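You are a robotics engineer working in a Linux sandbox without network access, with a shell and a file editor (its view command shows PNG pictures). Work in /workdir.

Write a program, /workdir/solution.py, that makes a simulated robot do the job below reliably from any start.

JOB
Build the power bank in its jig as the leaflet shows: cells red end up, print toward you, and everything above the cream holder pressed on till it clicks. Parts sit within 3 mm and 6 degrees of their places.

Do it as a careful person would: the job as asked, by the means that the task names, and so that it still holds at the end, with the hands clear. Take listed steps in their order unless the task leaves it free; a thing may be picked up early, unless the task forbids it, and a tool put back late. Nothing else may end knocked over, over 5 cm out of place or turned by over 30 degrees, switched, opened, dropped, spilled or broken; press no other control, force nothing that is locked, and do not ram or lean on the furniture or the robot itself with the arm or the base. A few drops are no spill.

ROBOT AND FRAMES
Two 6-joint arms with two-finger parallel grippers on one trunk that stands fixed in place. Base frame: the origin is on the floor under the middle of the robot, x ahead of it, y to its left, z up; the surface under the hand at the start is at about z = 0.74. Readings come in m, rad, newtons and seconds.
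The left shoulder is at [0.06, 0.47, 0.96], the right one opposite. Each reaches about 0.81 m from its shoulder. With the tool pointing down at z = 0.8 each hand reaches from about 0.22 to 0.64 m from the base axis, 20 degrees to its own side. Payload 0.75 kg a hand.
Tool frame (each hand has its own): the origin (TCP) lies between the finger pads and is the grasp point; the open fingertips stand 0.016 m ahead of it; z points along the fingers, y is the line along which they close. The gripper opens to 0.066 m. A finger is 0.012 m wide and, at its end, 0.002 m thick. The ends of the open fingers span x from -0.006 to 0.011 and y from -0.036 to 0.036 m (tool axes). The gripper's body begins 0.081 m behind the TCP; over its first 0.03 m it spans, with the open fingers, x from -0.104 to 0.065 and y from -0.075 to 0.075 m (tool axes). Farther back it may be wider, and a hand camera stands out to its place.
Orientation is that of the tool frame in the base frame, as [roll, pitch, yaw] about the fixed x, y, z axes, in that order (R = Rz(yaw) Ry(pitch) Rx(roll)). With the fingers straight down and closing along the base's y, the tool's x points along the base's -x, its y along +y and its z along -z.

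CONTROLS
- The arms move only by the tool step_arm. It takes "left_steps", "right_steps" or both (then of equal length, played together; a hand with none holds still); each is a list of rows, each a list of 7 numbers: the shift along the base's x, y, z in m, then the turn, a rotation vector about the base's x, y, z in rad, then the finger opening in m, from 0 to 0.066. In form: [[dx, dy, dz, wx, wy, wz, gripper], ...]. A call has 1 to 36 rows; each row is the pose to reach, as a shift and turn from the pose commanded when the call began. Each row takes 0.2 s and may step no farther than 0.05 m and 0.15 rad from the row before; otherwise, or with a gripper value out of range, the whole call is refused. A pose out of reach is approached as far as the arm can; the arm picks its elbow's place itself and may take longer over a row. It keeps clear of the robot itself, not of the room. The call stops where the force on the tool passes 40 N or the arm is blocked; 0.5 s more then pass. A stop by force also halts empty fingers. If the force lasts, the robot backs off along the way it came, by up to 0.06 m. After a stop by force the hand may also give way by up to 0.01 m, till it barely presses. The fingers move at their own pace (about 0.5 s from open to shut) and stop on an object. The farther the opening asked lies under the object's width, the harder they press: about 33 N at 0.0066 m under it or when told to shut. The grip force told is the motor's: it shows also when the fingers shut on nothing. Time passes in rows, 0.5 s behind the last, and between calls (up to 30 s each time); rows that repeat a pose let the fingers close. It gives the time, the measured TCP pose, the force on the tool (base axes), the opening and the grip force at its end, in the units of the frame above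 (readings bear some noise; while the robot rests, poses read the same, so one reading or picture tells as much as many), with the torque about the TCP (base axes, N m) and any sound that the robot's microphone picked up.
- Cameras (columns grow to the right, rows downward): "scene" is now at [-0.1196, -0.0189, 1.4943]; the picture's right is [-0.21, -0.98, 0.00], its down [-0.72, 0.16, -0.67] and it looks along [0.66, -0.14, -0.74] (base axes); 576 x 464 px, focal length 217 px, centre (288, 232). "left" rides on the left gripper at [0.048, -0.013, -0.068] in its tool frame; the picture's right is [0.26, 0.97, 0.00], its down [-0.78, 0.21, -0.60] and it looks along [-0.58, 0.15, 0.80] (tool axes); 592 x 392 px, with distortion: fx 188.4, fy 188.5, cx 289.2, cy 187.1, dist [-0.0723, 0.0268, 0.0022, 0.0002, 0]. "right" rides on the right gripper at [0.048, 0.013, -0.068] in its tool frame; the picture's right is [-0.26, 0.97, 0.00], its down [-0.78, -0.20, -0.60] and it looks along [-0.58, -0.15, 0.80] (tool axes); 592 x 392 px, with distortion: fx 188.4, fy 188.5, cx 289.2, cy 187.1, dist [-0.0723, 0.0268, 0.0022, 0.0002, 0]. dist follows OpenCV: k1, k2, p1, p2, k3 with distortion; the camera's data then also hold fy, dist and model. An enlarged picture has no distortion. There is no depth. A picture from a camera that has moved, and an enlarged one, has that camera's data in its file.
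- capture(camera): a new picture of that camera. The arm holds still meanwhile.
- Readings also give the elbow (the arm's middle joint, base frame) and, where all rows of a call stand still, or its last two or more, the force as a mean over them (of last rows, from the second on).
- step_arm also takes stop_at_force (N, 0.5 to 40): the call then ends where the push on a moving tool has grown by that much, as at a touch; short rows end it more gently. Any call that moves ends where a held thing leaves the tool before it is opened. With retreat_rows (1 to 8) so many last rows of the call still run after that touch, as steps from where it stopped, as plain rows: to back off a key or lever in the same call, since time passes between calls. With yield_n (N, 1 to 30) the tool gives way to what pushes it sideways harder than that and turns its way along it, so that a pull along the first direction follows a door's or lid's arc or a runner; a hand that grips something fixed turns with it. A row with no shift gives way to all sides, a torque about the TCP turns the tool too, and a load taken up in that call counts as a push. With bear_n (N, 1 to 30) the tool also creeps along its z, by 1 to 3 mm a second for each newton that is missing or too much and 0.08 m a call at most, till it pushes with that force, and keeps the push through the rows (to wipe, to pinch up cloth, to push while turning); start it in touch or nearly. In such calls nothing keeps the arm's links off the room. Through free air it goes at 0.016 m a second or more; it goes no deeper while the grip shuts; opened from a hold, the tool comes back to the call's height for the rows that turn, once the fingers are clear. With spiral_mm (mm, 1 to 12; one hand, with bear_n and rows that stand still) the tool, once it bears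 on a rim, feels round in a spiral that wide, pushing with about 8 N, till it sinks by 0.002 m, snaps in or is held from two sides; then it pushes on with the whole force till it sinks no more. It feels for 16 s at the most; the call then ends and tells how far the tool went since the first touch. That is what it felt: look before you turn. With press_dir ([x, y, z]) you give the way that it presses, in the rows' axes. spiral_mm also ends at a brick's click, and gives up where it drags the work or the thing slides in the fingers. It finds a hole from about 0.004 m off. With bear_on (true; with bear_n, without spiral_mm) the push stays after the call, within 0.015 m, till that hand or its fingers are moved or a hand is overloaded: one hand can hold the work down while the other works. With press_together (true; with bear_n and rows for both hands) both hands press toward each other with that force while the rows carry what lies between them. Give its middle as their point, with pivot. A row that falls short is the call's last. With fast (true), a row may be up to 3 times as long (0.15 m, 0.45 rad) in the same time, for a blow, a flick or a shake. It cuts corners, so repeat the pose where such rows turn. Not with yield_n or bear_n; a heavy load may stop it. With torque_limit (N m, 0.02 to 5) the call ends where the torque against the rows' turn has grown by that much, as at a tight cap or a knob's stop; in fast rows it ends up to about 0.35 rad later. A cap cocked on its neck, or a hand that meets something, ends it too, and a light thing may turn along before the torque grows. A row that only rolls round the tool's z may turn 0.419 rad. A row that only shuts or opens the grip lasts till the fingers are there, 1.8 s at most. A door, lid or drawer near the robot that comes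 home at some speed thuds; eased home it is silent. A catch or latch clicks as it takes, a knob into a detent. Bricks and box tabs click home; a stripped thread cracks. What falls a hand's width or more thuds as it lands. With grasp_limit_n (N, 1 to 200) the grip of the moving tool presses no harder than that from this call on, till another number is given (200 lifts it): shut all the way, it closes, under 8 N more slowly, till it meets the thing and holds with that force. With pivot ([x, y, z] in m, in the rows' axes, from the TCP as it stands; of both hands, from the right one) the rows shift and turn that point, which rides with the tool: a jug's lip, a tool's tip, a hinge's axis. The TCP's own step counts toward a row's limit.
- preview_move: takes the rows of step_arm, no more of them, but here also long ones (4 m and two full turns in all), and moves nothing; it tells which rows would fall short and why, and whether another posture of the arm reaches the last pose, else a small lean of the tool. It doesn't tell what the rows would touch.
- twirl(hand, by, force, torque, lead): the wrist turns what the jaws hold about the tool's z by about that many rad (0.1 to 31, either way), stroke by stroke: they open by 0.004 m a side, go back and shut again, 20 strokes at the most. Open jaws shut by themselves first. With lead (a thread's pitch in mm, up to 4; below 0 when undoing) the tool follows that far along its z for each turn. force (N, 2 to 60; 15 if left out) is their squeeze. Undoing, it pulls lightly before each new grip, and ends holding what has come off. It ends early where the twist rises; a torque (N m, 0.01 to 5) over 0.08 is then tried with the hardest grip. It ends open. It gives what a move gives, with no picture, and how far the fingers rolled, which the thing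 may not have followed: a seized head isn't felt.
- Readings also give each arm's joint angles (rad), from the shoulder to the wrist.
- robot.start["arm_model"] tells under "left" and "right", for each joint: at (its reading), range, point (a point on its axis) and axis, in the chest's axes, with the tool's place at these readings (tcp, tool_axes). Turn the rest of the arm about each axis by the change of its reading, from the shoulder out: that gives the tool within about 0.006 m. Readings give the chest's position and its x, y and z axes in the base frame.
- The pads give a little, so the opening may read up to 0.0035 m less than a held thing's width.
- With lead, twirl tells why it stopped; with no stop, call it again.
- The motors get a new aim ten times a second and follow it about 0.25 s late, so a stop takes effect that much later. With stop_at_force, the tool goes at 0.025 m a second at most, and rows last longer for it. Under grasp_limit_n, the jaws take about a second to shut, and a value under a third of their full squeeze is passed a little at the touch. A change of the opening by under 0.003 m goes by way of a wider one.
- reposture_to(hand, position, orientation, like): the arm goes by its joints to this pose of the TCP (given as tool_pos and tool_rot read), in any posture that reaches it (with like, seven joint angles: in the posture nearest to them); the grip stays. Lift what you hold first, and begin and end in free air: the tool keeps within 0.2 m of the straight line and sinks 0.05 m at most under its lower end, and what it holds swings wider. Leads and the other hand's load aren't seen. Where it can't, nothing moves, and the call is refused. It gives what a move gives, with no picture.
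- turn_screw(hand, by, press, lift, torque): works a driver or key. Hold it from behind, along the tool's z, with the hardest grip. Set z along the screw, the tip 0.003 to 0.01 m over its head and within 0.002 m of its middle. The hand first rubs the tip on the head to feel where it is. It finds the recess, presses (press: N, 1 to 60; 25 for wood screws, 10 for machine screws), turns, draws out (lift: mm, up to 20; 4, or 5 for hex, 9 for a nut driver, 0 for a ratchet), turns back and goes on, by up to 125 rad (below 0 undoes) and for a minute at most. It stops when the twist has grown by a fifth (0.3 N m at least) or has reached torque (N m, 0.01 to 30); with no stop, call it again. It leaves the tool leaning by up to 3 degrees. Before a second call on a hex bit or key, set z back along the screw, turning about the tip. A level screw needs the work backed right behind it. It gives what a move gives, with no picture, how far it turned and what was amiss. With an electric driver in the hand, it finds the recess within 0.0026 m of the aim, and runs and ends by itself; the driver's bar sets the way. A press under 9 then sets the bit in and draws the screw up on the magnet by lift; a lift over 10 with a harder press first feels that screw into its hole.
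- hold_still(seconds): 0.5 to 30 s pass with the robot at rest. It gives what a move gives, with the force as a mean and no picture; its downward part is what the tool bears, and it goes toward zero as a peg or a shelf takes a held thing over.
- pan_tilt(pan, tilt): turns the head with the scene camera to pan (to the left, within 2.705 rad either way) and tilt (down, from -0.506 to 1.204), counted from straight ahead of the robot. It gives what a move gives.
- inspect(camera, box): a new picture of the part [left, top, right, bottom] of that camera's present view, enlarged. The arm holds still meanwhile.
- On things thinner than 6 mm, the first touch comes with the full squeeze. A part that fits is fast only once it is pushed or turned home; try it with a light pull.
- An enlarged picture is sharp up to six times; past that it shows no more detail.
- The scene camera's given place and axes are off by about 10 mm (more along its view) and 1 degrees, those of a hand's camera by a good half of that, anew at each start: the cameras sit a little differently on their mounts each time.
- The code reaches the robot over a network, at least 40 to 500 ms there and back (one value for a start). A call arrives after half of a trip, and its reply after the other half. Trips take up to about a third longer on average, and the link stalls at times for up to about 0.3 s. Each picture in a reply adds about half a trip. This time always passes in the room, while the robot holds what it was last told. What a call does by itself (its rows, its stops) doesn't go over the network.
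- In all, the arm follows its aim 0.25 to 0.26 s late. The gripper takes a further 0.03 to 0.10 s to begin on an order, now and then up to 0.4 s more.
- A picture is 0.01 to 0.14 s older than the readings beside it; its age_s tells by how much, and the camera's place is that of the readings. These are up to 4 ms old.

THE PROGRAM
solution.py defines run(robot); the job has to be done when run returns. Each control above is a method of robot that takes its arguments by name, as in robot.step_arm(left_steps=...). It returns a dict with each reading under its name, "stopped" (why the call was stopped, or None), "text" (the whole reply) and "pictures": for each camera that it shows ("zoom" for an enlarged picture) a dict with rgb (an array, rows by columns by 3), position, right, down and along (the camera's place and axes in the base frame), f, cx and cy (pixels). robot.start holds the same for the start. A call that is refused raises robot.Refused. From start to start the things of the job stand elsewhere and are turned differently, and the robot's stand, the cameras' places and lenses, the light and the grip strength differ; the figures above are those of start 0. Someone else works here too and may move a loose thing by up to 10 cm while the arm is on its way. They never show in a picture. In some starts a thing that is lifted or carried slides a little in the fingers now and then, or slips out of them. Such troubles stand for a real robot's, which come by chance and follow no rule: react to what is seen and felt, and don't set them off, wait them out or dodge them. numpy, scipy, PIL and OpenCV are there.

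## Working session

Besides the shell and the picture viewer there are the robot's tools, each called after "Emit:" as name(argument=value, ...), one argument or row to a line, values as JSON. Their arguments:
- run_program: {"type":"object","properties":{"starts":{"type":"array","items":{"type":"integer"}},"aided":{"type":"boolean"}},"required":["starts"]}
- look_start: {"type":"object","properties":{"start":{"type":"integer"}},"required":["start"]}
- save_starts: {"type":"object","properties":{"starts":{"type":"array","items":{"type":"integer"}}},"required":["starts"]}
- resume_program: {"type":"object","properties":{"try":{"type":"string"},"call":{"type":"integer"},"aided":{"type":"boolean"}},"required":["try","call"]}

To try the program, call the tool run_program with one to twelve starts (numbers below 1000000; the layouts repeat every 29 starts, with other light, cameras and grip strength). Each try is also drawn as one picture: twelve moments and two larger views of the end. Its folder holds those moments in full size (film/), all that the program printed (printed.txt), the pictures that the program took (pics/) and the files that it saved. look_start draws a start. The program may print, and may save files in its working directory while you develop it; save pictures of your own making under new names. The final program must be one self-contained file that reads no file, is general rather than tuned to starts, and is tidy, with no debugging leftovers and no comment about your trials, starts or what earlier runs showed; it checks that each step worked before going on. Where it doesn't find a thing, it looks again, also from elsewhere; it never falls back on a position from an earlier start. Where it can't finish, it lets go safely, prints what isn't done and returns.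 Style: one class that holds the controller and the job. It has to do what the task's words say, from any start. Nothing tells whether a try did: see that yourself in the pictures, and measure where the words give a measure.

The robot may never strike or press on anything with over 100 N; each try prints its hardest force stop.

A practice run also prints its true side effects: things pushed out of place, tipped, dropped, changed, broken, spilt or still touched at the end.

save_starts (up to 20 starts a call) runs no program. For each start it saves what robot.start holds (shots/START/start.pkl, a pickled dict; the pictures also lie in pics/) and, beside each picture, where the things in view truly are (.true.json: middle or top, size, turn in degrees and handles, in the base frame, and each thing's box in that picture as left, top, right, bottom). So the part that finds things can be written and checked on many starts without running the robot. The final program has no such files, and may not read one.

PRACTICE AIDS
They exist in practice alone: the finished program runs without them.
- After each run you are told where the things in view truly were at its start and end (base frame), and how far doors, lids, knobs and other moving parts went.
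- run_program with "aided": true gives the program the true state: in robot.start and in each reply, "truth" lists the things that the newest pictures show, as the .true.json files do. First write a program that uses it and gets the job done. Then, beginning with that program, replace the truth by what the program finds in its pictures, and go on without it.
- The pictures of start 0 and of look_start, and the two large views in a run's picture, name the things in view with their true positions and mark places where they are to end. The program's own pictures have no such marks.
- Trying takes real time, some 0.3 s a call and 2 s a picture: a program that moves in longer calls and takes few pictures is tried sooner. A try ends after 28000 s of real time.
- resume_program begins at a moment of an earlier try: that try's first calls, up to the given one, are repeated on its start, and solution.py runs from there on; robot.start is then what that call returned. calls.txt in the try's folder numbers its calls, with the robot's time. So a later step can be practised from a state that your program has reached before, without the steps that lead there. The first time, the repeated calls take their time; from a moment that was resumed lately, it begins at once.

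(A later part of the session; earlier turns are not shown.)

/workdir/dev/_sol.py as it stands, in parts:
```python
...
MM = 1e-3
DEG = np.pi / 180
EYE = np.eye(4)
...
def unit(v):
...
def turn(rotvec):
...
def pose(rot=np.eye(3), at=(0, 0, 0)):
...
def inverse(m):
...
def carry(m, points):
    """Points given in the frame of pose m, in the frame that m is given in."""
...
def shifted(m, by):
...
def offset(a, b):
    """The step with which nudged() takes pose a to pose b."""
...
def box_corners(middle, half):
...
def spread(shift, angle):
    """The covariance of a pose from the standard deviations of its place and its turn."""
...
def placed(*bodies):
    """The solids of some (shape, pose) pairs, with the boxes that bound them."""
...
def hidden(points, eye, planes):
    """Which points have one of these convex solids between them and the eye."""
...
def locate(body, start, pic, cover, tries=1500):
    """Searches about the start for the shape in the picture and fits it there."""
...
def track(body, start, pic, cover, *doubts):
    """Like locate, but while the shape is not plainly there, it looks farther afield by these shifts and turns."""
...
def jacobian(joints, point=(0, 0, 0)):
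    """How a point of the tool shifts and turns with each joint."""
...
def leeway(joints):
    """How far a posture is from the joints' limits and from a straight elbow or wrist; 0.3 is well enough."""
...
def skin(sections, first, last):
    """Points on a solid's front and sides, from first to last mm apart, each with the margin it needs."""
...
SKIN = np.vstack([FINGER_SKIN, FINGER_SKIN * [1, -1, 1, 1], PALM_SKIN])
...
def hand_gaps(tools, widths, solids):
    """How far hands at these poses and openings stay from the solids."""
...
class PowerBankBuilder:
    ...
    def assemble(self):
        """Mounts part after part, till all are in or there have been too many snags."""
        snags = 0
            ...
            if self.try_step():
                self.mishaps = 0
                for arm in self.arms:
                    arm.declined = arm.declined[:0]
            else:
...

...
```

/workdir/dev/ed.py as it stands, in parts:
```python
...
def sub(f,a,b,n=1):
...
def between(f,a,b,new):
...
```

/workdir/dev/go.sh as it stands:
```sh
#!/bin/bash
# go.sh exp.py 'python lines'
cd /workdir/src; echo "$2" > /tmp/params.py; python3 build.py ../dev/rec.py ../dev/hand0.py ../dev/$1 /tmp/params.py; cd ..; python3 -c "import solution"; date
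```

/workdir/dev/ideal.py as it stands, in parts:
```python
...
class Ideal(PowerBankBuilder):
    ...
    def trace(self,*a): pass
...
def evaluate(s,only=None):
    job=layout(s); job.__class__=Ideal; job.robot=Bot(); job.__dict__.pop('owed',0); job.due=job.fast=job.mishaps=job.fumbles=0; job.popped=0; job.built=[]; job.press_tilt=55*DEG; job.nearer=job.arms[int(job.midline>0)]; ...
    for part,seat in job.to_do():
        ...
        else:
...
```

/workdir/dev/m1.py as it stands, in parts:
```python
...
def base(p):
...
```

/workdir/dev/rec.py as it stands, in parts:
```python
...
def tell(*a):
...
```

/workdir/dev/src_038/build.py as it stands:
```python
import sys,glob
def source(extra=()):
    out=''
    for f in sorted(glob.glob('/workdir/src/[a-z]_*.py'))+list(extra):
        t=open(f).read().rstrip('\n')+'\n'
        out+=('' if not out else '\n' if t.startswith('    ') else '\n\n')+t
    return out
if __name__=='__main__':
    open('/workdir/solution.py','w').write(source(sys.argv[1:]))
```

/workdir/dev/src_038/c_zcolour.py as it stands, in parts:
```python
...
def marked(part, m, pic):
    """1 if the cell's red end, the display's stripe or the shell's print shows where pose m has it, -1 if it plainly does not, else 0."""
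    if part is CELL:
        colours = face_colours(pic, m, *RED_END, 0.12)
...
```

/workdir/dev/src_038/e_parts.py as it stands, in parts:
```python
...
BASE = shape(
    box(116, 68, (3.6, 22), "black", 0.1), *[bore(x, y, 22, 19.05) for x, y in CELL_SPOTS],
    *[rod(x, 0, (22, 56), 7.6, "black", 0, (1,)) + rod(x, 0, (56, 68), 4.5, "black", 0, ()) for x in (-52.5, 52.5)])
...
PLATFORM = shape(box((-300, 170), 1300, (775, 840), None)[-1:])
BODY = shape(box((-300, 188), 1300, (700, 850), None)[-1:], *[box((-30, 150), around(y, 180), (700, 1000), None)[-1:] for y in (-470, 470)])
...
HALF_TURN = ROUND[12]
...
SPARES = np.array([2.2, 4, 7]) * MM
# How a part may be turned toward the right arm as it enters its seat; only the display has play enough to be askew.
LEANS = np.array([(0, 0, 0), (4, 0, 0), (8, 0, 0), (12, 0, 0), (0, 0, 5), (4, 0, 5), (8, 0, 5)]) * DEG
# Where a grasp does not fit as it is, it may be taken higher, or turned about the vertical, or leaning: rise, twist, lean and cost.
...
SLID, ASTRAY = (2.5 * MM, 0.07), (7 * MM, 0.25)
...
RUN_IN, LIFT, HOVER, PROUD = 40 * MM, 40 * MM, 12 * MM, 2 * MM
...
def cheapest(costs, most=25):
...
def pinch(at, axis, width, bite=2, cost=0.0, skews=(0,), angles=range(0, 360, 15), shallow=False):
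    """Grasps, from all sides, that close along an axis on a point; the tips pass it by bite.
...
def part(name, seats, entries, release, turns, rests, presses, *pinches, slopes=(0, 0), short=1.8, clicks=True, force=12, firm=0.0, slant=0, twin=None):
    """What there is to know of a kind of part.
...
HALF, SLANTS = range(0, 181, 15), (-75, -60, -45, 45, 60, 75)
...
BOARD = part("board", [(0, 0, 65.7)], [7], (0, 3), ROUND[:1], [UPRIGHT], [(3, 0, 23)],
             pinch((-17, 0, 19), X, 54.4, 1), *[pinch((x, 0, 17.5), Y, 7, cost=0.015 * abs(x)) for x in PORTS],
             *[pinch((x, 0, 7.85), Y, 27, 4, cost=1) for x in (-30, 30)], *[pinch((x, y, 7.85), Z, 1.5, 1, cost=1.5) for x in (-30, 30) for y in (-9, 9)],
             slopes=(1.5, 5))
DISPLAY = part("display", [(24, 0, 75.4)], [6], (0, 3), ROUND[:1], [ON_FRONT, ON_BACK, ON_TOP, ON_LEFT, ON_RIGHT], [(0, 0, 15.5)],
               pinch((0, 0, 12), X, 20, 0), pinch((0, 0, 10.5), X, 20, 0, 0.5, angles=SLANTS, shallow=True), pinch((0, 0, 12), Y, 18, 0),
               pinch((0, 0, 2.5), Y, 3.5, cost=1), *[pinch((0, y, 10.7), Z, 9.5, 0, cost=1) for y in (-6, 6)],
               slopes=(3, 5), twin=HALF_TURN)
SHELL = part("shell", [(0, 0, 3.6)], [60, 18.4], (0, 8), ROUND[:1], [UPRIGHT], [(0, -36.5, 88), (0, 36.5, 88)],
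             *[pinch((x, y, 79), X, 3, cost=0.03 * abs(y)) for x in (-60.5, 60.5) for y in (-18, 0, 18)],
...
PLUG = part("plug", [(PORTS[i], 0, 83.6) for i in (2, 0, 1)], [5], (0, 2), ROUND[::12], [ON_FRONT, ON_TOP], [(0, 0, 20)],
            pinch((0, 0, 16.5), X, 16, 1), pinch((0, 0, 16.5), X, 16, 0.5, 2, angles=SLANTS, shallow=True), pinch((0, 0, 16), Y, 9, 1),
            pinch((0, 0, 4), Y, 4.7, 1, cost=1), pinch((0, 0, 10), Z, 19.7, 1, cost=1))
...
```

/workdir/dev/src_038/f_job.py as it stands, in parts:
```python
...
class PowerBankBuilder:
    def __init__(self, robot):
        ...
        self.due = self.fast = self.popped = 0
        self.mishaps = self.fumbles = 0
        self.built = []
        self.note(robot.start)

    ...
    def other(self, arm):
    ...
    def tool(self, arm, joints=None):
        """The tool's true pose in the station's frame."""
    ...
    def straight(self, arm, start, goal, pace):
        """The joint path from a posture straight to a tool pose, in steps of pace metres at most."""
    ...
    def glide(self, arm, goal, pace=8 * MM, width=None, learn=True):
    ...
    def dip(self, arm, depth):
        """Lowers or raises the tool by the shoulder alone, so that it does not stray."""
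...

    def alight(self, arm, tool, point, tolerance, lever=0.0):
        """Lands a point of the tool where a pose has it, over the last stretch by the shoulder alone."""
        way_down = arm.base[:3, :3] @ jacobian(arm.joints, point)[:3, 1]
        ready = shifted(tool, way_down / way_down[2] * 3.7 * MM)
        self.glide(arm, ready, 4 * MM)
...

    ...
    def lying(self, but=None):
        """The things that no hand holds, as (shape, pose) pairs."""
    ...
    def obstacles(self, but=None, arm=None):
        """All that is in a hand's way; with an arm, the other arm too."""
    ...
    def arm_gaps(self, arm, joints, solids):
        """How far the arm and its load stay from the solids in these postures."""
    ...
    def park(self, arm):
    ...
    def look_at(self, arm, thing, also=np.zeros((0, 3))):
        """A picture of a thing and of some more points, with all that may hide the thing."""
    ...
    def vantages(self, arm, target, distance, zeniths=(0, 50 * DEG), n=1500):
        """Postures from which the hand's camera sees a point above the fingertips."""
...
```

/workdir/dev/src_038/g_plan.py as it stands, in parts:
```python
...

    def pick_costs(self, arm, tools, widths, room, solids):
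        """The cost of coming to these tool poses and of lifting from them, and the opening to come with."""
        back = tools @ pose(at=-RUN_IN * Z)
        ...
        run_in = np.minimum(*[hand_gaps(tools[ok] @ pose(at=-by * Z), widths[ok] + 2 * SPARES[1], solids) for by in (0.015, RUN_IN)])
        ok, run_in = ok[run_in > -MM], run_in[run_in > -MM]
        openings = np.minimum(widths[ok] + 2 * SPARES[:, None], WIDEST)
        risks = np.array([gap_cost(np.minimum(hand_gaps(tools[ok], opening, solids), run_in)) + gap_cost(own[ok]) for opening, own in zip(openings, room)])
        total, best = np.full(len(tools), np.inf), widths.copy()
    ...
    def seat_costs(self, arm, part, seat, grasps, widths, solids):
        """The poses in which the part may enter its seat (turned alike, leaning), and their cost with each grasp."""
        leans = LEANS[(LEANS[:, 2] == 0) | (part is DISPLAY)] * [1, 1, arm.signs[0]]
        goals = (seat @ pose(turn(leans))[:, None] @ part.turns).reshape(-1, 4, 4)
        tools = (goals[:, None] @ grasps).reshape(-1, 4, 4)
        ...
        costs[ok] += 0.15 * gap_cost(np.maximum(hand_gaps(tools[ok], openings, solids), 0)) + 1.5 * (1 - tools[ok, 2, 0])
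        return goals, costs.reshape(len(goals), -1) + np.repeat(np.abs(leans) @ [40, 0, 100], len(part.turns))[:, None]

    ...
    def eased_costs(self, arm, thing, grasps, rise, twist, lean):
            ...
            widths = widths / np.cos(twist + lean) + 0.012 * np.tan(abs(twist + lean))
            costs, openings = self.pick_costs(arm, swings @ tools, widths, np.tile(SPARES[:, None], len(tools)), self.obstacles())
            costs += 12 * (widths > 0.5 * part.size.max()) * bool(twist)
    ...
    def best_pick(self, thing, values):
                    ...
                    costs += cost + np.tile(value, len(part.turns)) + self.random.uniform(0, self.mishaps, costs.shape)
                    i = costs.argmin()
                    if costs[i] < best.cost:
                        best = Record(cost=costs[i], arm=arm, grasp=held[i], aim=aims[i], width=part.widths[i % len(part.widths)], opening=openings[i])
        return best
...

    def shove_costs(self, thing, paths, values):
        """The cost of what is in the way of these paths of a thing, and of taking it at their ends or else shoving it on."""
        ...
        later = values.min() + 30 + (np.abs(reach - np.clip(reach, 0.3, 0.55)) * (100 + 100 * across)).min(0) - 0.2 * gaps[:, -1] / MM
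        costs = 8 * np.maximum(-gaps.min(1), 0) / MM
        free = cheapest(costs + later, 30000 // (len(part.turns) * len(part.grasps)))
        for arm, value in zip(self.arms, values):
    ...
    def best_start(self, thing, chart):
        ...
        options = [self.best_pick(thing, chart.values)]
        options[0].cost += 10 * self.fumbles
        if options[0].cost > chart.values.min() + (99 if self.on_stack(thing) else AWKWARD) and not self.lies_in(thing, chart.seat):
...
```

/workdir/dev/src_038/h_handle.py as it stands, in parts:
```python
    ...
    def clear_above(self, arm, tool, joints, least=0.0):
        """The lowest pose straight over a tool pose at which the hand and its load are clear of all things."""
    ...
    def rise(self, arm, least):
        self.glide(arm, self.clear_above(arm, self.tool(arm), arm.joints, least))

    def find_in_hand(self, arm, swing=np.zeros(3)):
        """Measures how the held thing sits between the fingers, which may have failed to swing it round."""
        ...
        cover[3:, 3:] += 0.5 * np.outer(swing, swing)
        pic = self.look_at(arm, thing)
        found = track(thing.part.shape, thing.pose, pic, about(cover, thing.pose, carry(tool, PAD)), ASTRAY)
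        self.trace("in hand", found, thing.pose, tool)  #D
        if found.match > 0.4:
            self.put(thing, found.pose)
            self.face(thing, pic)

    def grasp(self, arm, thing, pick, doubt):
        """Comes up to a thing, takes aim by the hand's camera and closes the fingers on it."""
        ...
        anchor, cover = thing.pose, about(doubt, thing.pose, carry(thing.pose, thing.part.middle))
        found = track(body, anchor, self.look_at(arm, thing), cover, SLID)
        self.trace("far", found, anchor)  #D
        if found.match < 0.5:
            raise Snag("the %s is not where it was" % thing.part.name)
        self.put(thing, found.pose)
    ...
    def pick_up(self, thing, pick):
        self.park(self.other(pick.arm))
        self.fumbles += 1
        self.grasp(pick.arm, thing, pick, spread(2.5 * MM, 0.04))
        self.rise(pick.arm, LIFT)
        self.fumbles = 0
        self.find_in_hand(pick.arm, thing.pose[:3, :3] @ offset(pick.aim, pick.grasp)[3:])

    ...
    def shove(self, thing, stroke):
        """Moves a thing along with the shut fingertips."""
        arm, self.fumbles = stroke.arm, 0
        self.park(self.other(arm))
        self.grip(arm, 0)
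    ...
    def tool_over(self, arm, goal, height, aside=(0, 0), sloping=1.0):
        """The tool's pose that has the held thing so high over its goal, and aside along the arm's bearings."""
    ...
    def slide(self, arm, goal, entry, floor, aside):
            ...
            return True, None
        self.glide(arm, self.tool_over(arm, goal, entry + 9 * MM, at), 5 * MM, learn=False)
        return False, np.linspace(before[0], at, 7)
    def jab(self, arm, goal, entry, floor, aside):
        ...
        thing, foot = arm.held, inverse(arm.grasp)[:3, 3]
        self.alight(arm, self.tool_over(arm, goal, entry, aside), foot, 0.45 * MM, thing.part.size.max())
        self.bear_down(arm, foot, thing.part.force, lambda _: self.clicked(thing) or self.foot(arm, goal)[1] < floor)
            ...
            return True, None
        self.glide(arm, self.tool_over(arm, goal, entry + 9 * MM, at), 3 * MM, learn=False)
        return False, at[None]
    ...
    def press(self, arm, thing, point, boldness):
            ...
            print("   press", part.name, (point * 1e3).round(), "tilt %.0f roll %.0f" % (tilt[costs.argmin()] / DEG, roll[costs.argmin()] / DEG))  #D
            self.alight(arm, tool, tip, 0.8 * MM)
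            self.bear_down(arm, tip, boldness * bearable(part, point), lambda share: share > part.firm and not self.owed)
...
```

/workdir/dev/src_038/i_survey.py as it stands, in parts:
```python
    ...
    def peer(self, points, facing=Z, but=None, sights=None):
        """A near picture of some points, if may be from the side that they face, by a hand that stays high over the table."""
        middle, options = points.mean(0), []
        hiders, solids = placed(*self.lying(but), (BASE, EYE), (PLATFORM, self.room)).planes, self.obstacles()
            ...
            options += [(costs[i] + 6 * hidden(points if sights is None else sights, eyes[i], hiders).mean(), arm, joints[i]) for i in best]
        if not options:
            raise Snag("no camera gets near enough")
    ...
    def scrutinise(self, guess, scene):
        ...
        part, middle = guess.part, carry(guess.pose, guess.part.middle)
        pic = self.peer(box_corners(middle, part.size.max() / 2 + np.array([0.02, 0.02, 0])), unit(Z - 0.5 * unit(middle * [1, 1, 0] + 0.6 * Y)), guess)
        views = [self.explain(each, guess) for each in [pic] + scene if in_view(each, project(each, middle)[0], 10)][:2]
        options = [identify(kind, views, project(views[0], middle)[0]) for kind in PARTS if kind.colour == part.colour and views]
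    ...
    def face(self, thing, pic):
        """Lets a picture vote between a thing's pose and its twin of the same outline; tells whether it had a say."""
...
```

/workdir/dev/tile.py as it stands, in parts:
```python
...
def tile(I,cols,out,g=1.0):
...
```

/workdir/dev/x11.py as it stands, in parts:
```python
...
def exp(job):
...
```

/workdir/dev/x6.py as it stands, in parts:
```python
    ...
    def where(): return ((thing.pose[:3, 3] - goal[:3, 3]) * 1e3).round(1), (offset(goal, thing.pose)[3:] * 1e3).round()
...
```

```bash
cd /workdir/dev; sed -n 690,714p ../runs/038_start32/log.txt | cut -c1-170; cat > /tmp/e.py <<'EOF'
from ed import *
# 1 closed width
sub('g_plan.py','''    def pick_costs(self, arm, tools, widths, room, solids):
        """The cost of coming to these tool poses and of lifting from them, and the opening to come with."""''',
'''    def pick_costs(self, arm, tools, widths, room, solids, others=None):
        """The cost of coming to these tool poses and of lifting from them, and the opening to come with.

        The fingers keep clear of the solids as they come, and of the others, if there are any, as they close."""''')
sub('g_plan.py','''        ok, run_in = ok[run_in > -MM], run_in[run_in > -MM]
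''','''        ok, run_in = ok[run_in > -MM], run_in[run_in > -MM]
        run_in = np.minimum(run_in, hand_gaps(tools[ok], widths[ok], others or solids))
''')
sub('g_plan.py','np.tile(SPARES[:, None], len(tools)), self.obstacles())','np.tile(SPARES[:, None], len(tools)), self.obstacles(), solids)')
# 2 fumbled
sub('f_job.py','''        self.mishaps = self.fumbles = 0
''','''        self.mishaps = 0
        self.fumbles = []
''')
sub('g_plan.py','''                    i = costs.argmin()
                    if costs[i] < best.cost:
                        best = Record(cost=costs[i], arm=arm, grasp=held[i]''','''                    for failed in inverse(thing.pose) @ self.fumbles:
                        parallel = np.abs((aims * failed)[:, :3, :3].sum(1)).min(1) > np.cos(25 * DEG)
                        costs += 15 * parallel * (np.linalg.norm(aims[:, :3, 3] - failed[:3, 3], axis=1) < 0.01)
                    i = costs.argmin()
                    if costs[i] < best.cost:
                        best = Record(cost=costs[i], arm=arm, grasp=held[i]''')
sub('g_plan.py','for failed in inverse(thing.pose) @ self.fumbles:','for failed in (inverse(thing.pose) @ tool for tool in self.fumbles):')
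sub('g_plan.py','options[0].cost += 10 * self.fumbles','options[0].cost += 10 * len(self.fumbles)')
sub('h_handle.py','''        self.park(self.other(pick.arm))
        self.fumbles += 1
        self.grasp(pick.arm, thing, pick, spread(2.5 * MM, 0.04))
        self.rise(pick.arm, LIFT)
        self.fumbles = 0
        self.find_in_hand(pick.arm, thing.pose[:3, :3] @ offset(pick.aim, pick.grasp)[3:])''',
'''        arm = pick.arm
        self.park(self.other(arm))
        self.fumbles.append(thing.pose @ pick.aim)
        self.grasp(arm, thing, pick, spread(2.5 * MM, 0.04))
        if self.overhang(thing.part, thing.pose) > 0:
            self.glide(arm, shifted(self.tool(arm), self.overhang(thing.part, thing.pose) * Y + 3 * MM * Z), 4 * MM)
        self.rise(arm, LIFT)
        self.fumbles.clear()
        self.find_in_hand(arm, thing.pose[:3, :3] @ offset(pick.aim, pick.grasp)[3:])''')
sub('h_handle.py','''        arm, self.fumbles = stroke.arm, 0
''','''        arm, self.fumbles = stroke.arm, []
''')
# 3 board
sub('e_parts.py','''             slopes=(1.5, 5))
DISPLAY''','''             slopes=(1.5, 5), twin=HALF_TURN)
DISPLAY''')
sub('c_zcolour.py','''    """1 if the cell's red end, the display's stripe or the shell's print shows where pose m has it, -1 if it plainly does not, else 0."""
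''','''    """1 if the cell's red end, the board's ports, the display's stripe or the shell's print show where pose m has them.

    -1 if they plainly do not, and 0 if the picture does not tell."""
    if part is BOARD:
        matches = [locate(part.shape, each, pic, spread(3 * MM, 0.04)).match for each in (m, m @ HALF_TURN)]
        return np.sign(matches[0] - matches[1]) if max(matches) > 0.6 and np.ptp(matches) > 0.15 else 0
''')
sub('h_handle.py','''        found = track(body, anchor, self.look_at(arm, thing), cover, SLID)
        self.trace("far", found, anchor)  #D
        if found.match < 0.5:
''','''        pic = self.look_at(arm, thing)
        found = track(body, anchor, pic, cover, SLID)
        self.trace("far", found, anchor)  #D
        if found.match < 0.5:
            self.face(thing, pic)
''')
# 4 overhang
sub('g_plan.py','''    def shove_costs(self, thing, paths, values):''','''    def overhang(self, part, poses):
        """How far a part at these poses reaches under the robot's platform and the room round it."""
        return BODY.corners[..., 0].max() - carry(inverse(self.room) @ poses, part.points)[..., 0].min(-1)

    def shove_costs(self, thing, paths, values):''')
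sub('g_plan.py','''        costs = 8 * np.maximum(-gaps.min(1), 0) / MM
''','''        costs = 8 * np.maximum(-gaps.min(1), 0) / MM + 10 * np.exp(-gaps[:, -1] / (8 * MM)) + 0.6 * np.maximum(self.overhang(part, ends) / MM + 50, 0)
''')
between('i_survey.py','''        middle, options = points.mean(0), []''','''        if not options:''','''        middle, options, sights = points.mean(0), [], points if sights is None else sights
        hiders, solids = placed(*self.lying(but), (BASE, EYE), (PLATFORM, self.room)).planes, self.obstacles()
        nearest = max(0.19, 1.1 * np.ptp(points, axis=0).max())
        for arm in self.arms:
            joints = np.vstack([self.vantages(arm, middle, nearest + more, (0, 65 * DEG), 700) for more in (0, 0.04, 0.09, 0.16)])
            tools = self.tool(arm, joints)
            eyes = (tools @ arm.eye)[:, :3, 3]
            costs = 12 * np.linalg.norm(eyes - middle, axis=1) - 5 * unit(eyes - middle) @ facing + 0.2 * np.abs(joints - arm.joints).sum(1)
            costs += 6 * np.mean([hidden(eyes, sight, hiders) for sight in sights[::len(sights) // 16 + 1]], 0)
            best = cheapest(np.where(carry(tools, SKIN[::4, :3])[..., 2].min(1) > 0.105, costs, np.inf), 60)
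            best = best[self.arm_gaps(arm, joints[best], solids) > 0.015] if len(best) else best
            options += [(costs[i], arm, joints[i]) for i in best]
''')
sub('i_survey.py','''        pic = self.peer(box_corners(middle, part.size.max() / 2 + np.array([0.02, 0.02, 0])), unit(Z - 0.5 * unit(middle * [1, 1, 0] + 0.6 * Y)), guess)
''','''        frame, facing = box_corners(middle, part.size.max() / 2 + np.array([0.02, 0.02, 0])), unit(Z - 0.5 * unit(middle * [1, 1, 0] + 0.6 * Y))
        pic = self.peer(frame, facing, guess, carry(guess.pose, part.skin.points))
''')
# 5 withdraw
sub('f_job.py','''    def alight(self, arm, tool, point, tolerance, lever=0.0):
        """Lands a point of the tool where a pose has it, over the last stretch by the shoulder alone."""
        way_down = arm.base[:3, :3] @ jacobian(arm.joints, point)[:3, 1]
        ready = shifted(tool, way_down / way_down[2] * 3.7 * MM)''','''    def withdraw(self, arm, goal, pace=8 * MM, learn=True):
        """Glides up to a pose; where that would stretch the arm too far, the shoulder alone lifts the tool as high."""
        if leeway(self.straight(arm, arm.joints, goal, pace)).min() > 0.05:
            self.glide(arm, goal, pace, learn=learn)
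        else:
            self.dip(arm, min(self.tool(arm)[2, 3] - goal[2, 3], -5 * MM))

    def alight(self, arm, tool, point, hover, tolerance, lever=0.0):
        """Lands a point of the tool where a pose has it; from the height of hover on it sinks by the shoulder alone."""
        way_down = arm.base[:3, :3] @ jacobian(arm.joints, point)[:3, 1]
        ready = shifted(tool, way_down / way_down[2] * hover)''')
sub('h_handle.py','''        self.glide(arm, self.clear_above(arm, self.tool(arm), arm.joints, least))
''','''        self.withdraw(arm, self.clear_above(arm, self.tool(arm), arm.joints, least))
        if self.arm_gaps(arm, arm.joints[None], self.obstacles())[0] < 8 * MM:
            self.dip(arm, -0.03)
''')
sub('h_handle.py','self.glide(arm, self.tool_over(arm, goal, entry + 9 * MM, at), 5 * MM, learn=False)','self.withdraw(arm, self.tool_over(arm, goal, entry + 9 * MM, at), 5 * MM, learn=False)')
sub('h_handle.py','self.glide(arm, self.tool_over(arm, goal, entry + 9 * MM, at), 3 * MM, learn=False)','self.withdraw(arm, self.tool_over(arm, goal, entry + 9 * MM, at), 3 * MM, learn=False)')
sub('h_handle.py','foot, 0.45 * MM, thing.part.size.max())','foot, 3.7 * MM, 0.45 * MM, thing.part.size.max())')
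sub('h_handle.py','self.alight(arm, tool, tip, 0.8 * MM)','self.alight(arm, tool, tip, 5.5 * MM, 0.8 * MM)')
# 8
sub('e_parts.py','pinch((0, 0, 16), Y, 9, 1),','pinch((0, 0, 16), Y, 9, 1, 4),')
EOF
./py /tmp/e.py; grep -n "def freedom" -A4 ../src/f_job.py
```

```text
   opening 7.7 for 9.0
   1130 in hand 0.82/59 [-0.3 -0.3  0.1] [  5. -14.  -2.] sd [0.6 0.1 0.5] [ 9. 10.  5.]
  move right seat 25.1
   lowest 0.002 [-1.5 -1.2 -1.  -0.7 -0.5 -0.2  0.   0.3  0.5]
   1137 stack right 0.66/197 [-0.2 -0.6  0.5] [-4.  5.  0.] sd [0.4 0.3 0.1] [3. 3. 2.]
   1137   thing 0.65/49 [-0.2  0.   0.2] [  6. -16.  -1.] sd [0.7 0.2 0.3] [ 9. 10. 10.]
   1138 stack left 0.62/225 [ 1.1 -0.9 -0.8] [-0. -2.  2.] sd [0.4 0.3 0.2] [3. 2. 2.]
   1138   thing 0.76/58 [0.3 0.  0.2] [-2. -1. -3.] sd [0.3 0.1 0.1] [5. 8. 7.]
   alight 1148 1.1 [-0.3  0.1  4.8] [-1.5  0.2  0.3]
    F 2.0 [ 0.3  0.1 -0.7] [-0.5, 0.1, 7.7]
    F 4.0 [ 0.7  0.3 -2.4] [-5.4, 0.0, 6.6]
    F 6.0 [ 1.1  0.4 -2.7] [1.4, 2.9, 11.4]
    F 8.0 [ 1.3  0.4 -2.9] [10.3, 8.6, 13.2]
    F 10.0 [ 1.5  0.4 -3. ] [3.6, 6.2, 16.1]
    F 12.0 [ 1.6  0.4 -3.1] [-0.8, 5.5, 17.7]
  SOUND 1155 heard pop
   jab 1155 [ 0.4 -0.5  5.1] [ 61. -86.  33.]
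   1156 stack right 0.63/159 [-0.  -0.5  0. ] [-1. -0.  3.] sd [0.4 0.3 0.1] [3. 3. 3.]
   1156   thing 0.73/27 [-0.  -0.2 -0.2] [19.  6. -2.] sd [0.5 0.3 0.2] [18. 13. 21.]
   1157 stack left 0.57/214 [ 0.4 -0.  -0.1] [ 2. -1.  2.] sd [0.4 0.3 0.2] [3. 2. 2.]
   1157   thing 0.69/31 [0.2 0.  0.1] [ -1.   5. -12.] sd [0.3 0.2 0.1] [14. 10. 12.]
Snag: the way leads out of reach.
  SOUND 1160 heard pop
   1164 down  [-0.4 -0.8 -1.9] [-5.  1. -2.] 
== plug [-17.   0.  84.] call 1167 real 1748 owed 3 try 1
88:    def freedom(arm, joints):
89-        """The leeway of postures; there is none near one that the arm fell short of."""
90-        return np.where((np.abs(joints[..., None, :] - arm.declined).max(-1) < 0.25).any(-1), 0, leeway(joints))
91-
92-    def posture_near(self, arm, tools, joints):
```

```bash
cd /workdir/dev; cat > /tmp/e.py <<'EOF'
from ed import *
sub('e_parts.py','''# How a part may be turned toward the right arm as it enters its seat; only the display has play enough to be askew.
LEANS = np.array([(0, 0, 0), (4, 0, 0), (8, 0, 0), (12, 0, 0), (0, 0, 5), (4, 0, 5), (8, 0, 5)]) * DEG''','''# How a part may lean toward the robot as it enters its seat.
LEANS = np.array([0, 4, 8, 12]) * DEG''')
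sub('g_plan.py','''        leans = LEANS[(LEANS[:, 2] == 0) | (part is DISPLAY)] * [1, 1, arm.signs[0]]
        goals = (seat @ pose(turn(leans))[:, None] @ part.turns).reshape(-1, 4, 4)''','''        goals = (seat @ pose(turn(np.outer(LEANS, X)))[:, None] @ part.turns).reshape(-1, 4, 4)''')
sub('g_plan.py','np.repeat(np.abs(leans) @ [40, 0, 100], len(part.turns))','np.repeat(40 * LEANS, len(part.turns))')
sub('e_parts.py','''               pinch((0, 0, 2.5), Y, 3.5, cost=1), *[pinch((0, y, 10.7), Z, 9.5, 0, cost=1) for y in (-6, 6)],
''','''               pinch((0, 0, 2.5), Y, 3.5, cost=1), *[pinch((0, y, 10.7), Z, 9.5, 0, cost=1) for y in (-6, 6)],
               *[pinch((0, 0, 12), unit((10, y, 0)), 26.3, 3, 7, angles=SLANTS) for y in (-9, 9)],
''')
EOF
./py /tmp/e.py; sed -i 's/job.due=job.fast=job.mishaps=job.fumbles=0;/job.due=job.fast=job.mishaps=0; job.fumbles=[];/' ideal.py; nproc; time ./py ideal.py -v display 9 2>&1 | tail -30
```

```text
2
== display
  chart [19.2 20. ]
  start 29.6 left [ 0. -0. 12.] 0.02
   opening 20.0 for 20.0
  move left pass 29.2
   opening 3.5 for 3.5
  move right pass 24.6
   opening 26.3 for 26.3
  move left seat 13.0
   lowest 0.002625 [-0.3 -0.1 -0.1 -0.1 -0.1 -0.1  0.2  0.6  0.9]
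   peck 75 [0. 0.] 0.0 [-1.8  0.  11. ] [ 0.  0. -2.] [-26.  16.  -0.] 0
   press display [24.  0. 91.] tilt 49 roll 0
   alight 84 0.0 [0.5 0.7 5.5] [-0.2 -0.3 -1.6]
9 calls 99 cpu 10 di:Pl30,Tr29,Tl25,I10
real	0m13.332s
user	0m10.762s
sys	0m2.261s
```

```bash
cd /workdir/dev; cat py; (./py ideal.py 9 0 > /tmp/i1.txt 2>&1 &  ./py ideal.py 3 12 > /tmp/i2.txt 2>&1; wait); cat /tmp/i1.txt /tmp/i2.txt
```

```text
#!/bin/bash
cd /workdir/dev; OMP_NUM_THREADS=1 PYTHONPATH=.:$PYTHONPATH python3 "$@"
9 calls 872 cpu 117 ce:Pl12,I12 ce:Pl,I5 ce:Pl,I3 ce:Pl,I1 ce:Pl,I2 ce:Pl,I1 ce:Pl,I1 ce:Pl,I4 ho:Pl12,I5 ra:Pl,Tr,Tl,I2 ra:Pl22,Tr20,Tl17,I4 bo:Pl,Tr,Tl,I1 di:Pl30,Tr29,Tl25,I10 sh:Pr,R,Pl,I3 li:Pr26,R,Pl23,Tr23,Tl17,I7 bu:Pr13,I10 pl:Pl,I4 pl:Pr19,R,Pl,I6 pl:Pr41,Tl34,R,Pr26,Tl25,I14
0 calls 907 cpu 103 ce:Pr,I5 ce:Pl,R,Pr,I2 ce:Pl,R,Pr,I1 ce:Pl,I4 ce:Pl,R,Pr,I3 ce:Pl,R,Pr,I1 ce:Pl,R,Pr,I2 ce:Pl,R,Pr,I2 ho:Pl,R,Pr,I3 ra:Pl,Tr,I2 ra:Pl27~30,Tr15,I3 bo:Pr,Tl,Tr,I1 di:Pr19,Tl19,Tr15,I11 sh:Pr,R,Pr,I2 li:Pr,I3 bu:Pr,I8 pl:Pr,I4 pl:Pr,Tl,Tr,I1 pl:SHOVEl28[ -0. -80.   0.],Pr22,I14
3 calls 843 cpu 143 ce:Pr,I8 ce:Pr,I3 ce:Pl,R,Pr,I3 ce:Pl,I2 ce:Pl,R,Pr,I4 ce:Pl,R,Pr,I2 ce:Pl,R,Pr,I3 ce:Pl,R,Pr,I3 ho:Pl,R,Pr,I3 ra:Pl16,Tr,I2 ra:Pr(shell),R(shell),SHOVEr39[  6. -23. -55.],Pr20,Tl16,Tr13,I3 bo:Pr,Tl,Tr,I1 di:Pr15,I6 sh:Pr,I2 li:Pr,I2 bu:Pr,I7 pl:Pr,I4 pl:Pr16,I2 pl:Pr29,I13
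12 calls 827 cpu 76 ce:Pr,I7 ce:Pl,R,Pr,I3 ce:Pl,Tr,I1 ce:Pl,I3 ce:Pl,R,Pr,I1 ce:Pl,R,Pr,I1 ce:Pl,R,Pr,I1 ce:Pl,R,Pr,I1 ho:Pl,R,Pr,I4 ra:Pl,Tr,I2 ra:Pl16,Tr14,I3 bo:Pr,I1 di:Pr20,Tl20,Tr15,I11 sh:Pr,I2 li:Pr,R,Pr,I2 bu:SHOVEr36[22. 13.  0.],Pr20,I10 pl:Pr,I2 pl:Pr,I4 pl:Pr24,I14
```

```bash
cd /workdir/dev; cp -r ../src src_039; ./go.sh x11.py "LIMIT=1900"
```

```text
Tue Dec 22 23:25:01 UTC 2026
```

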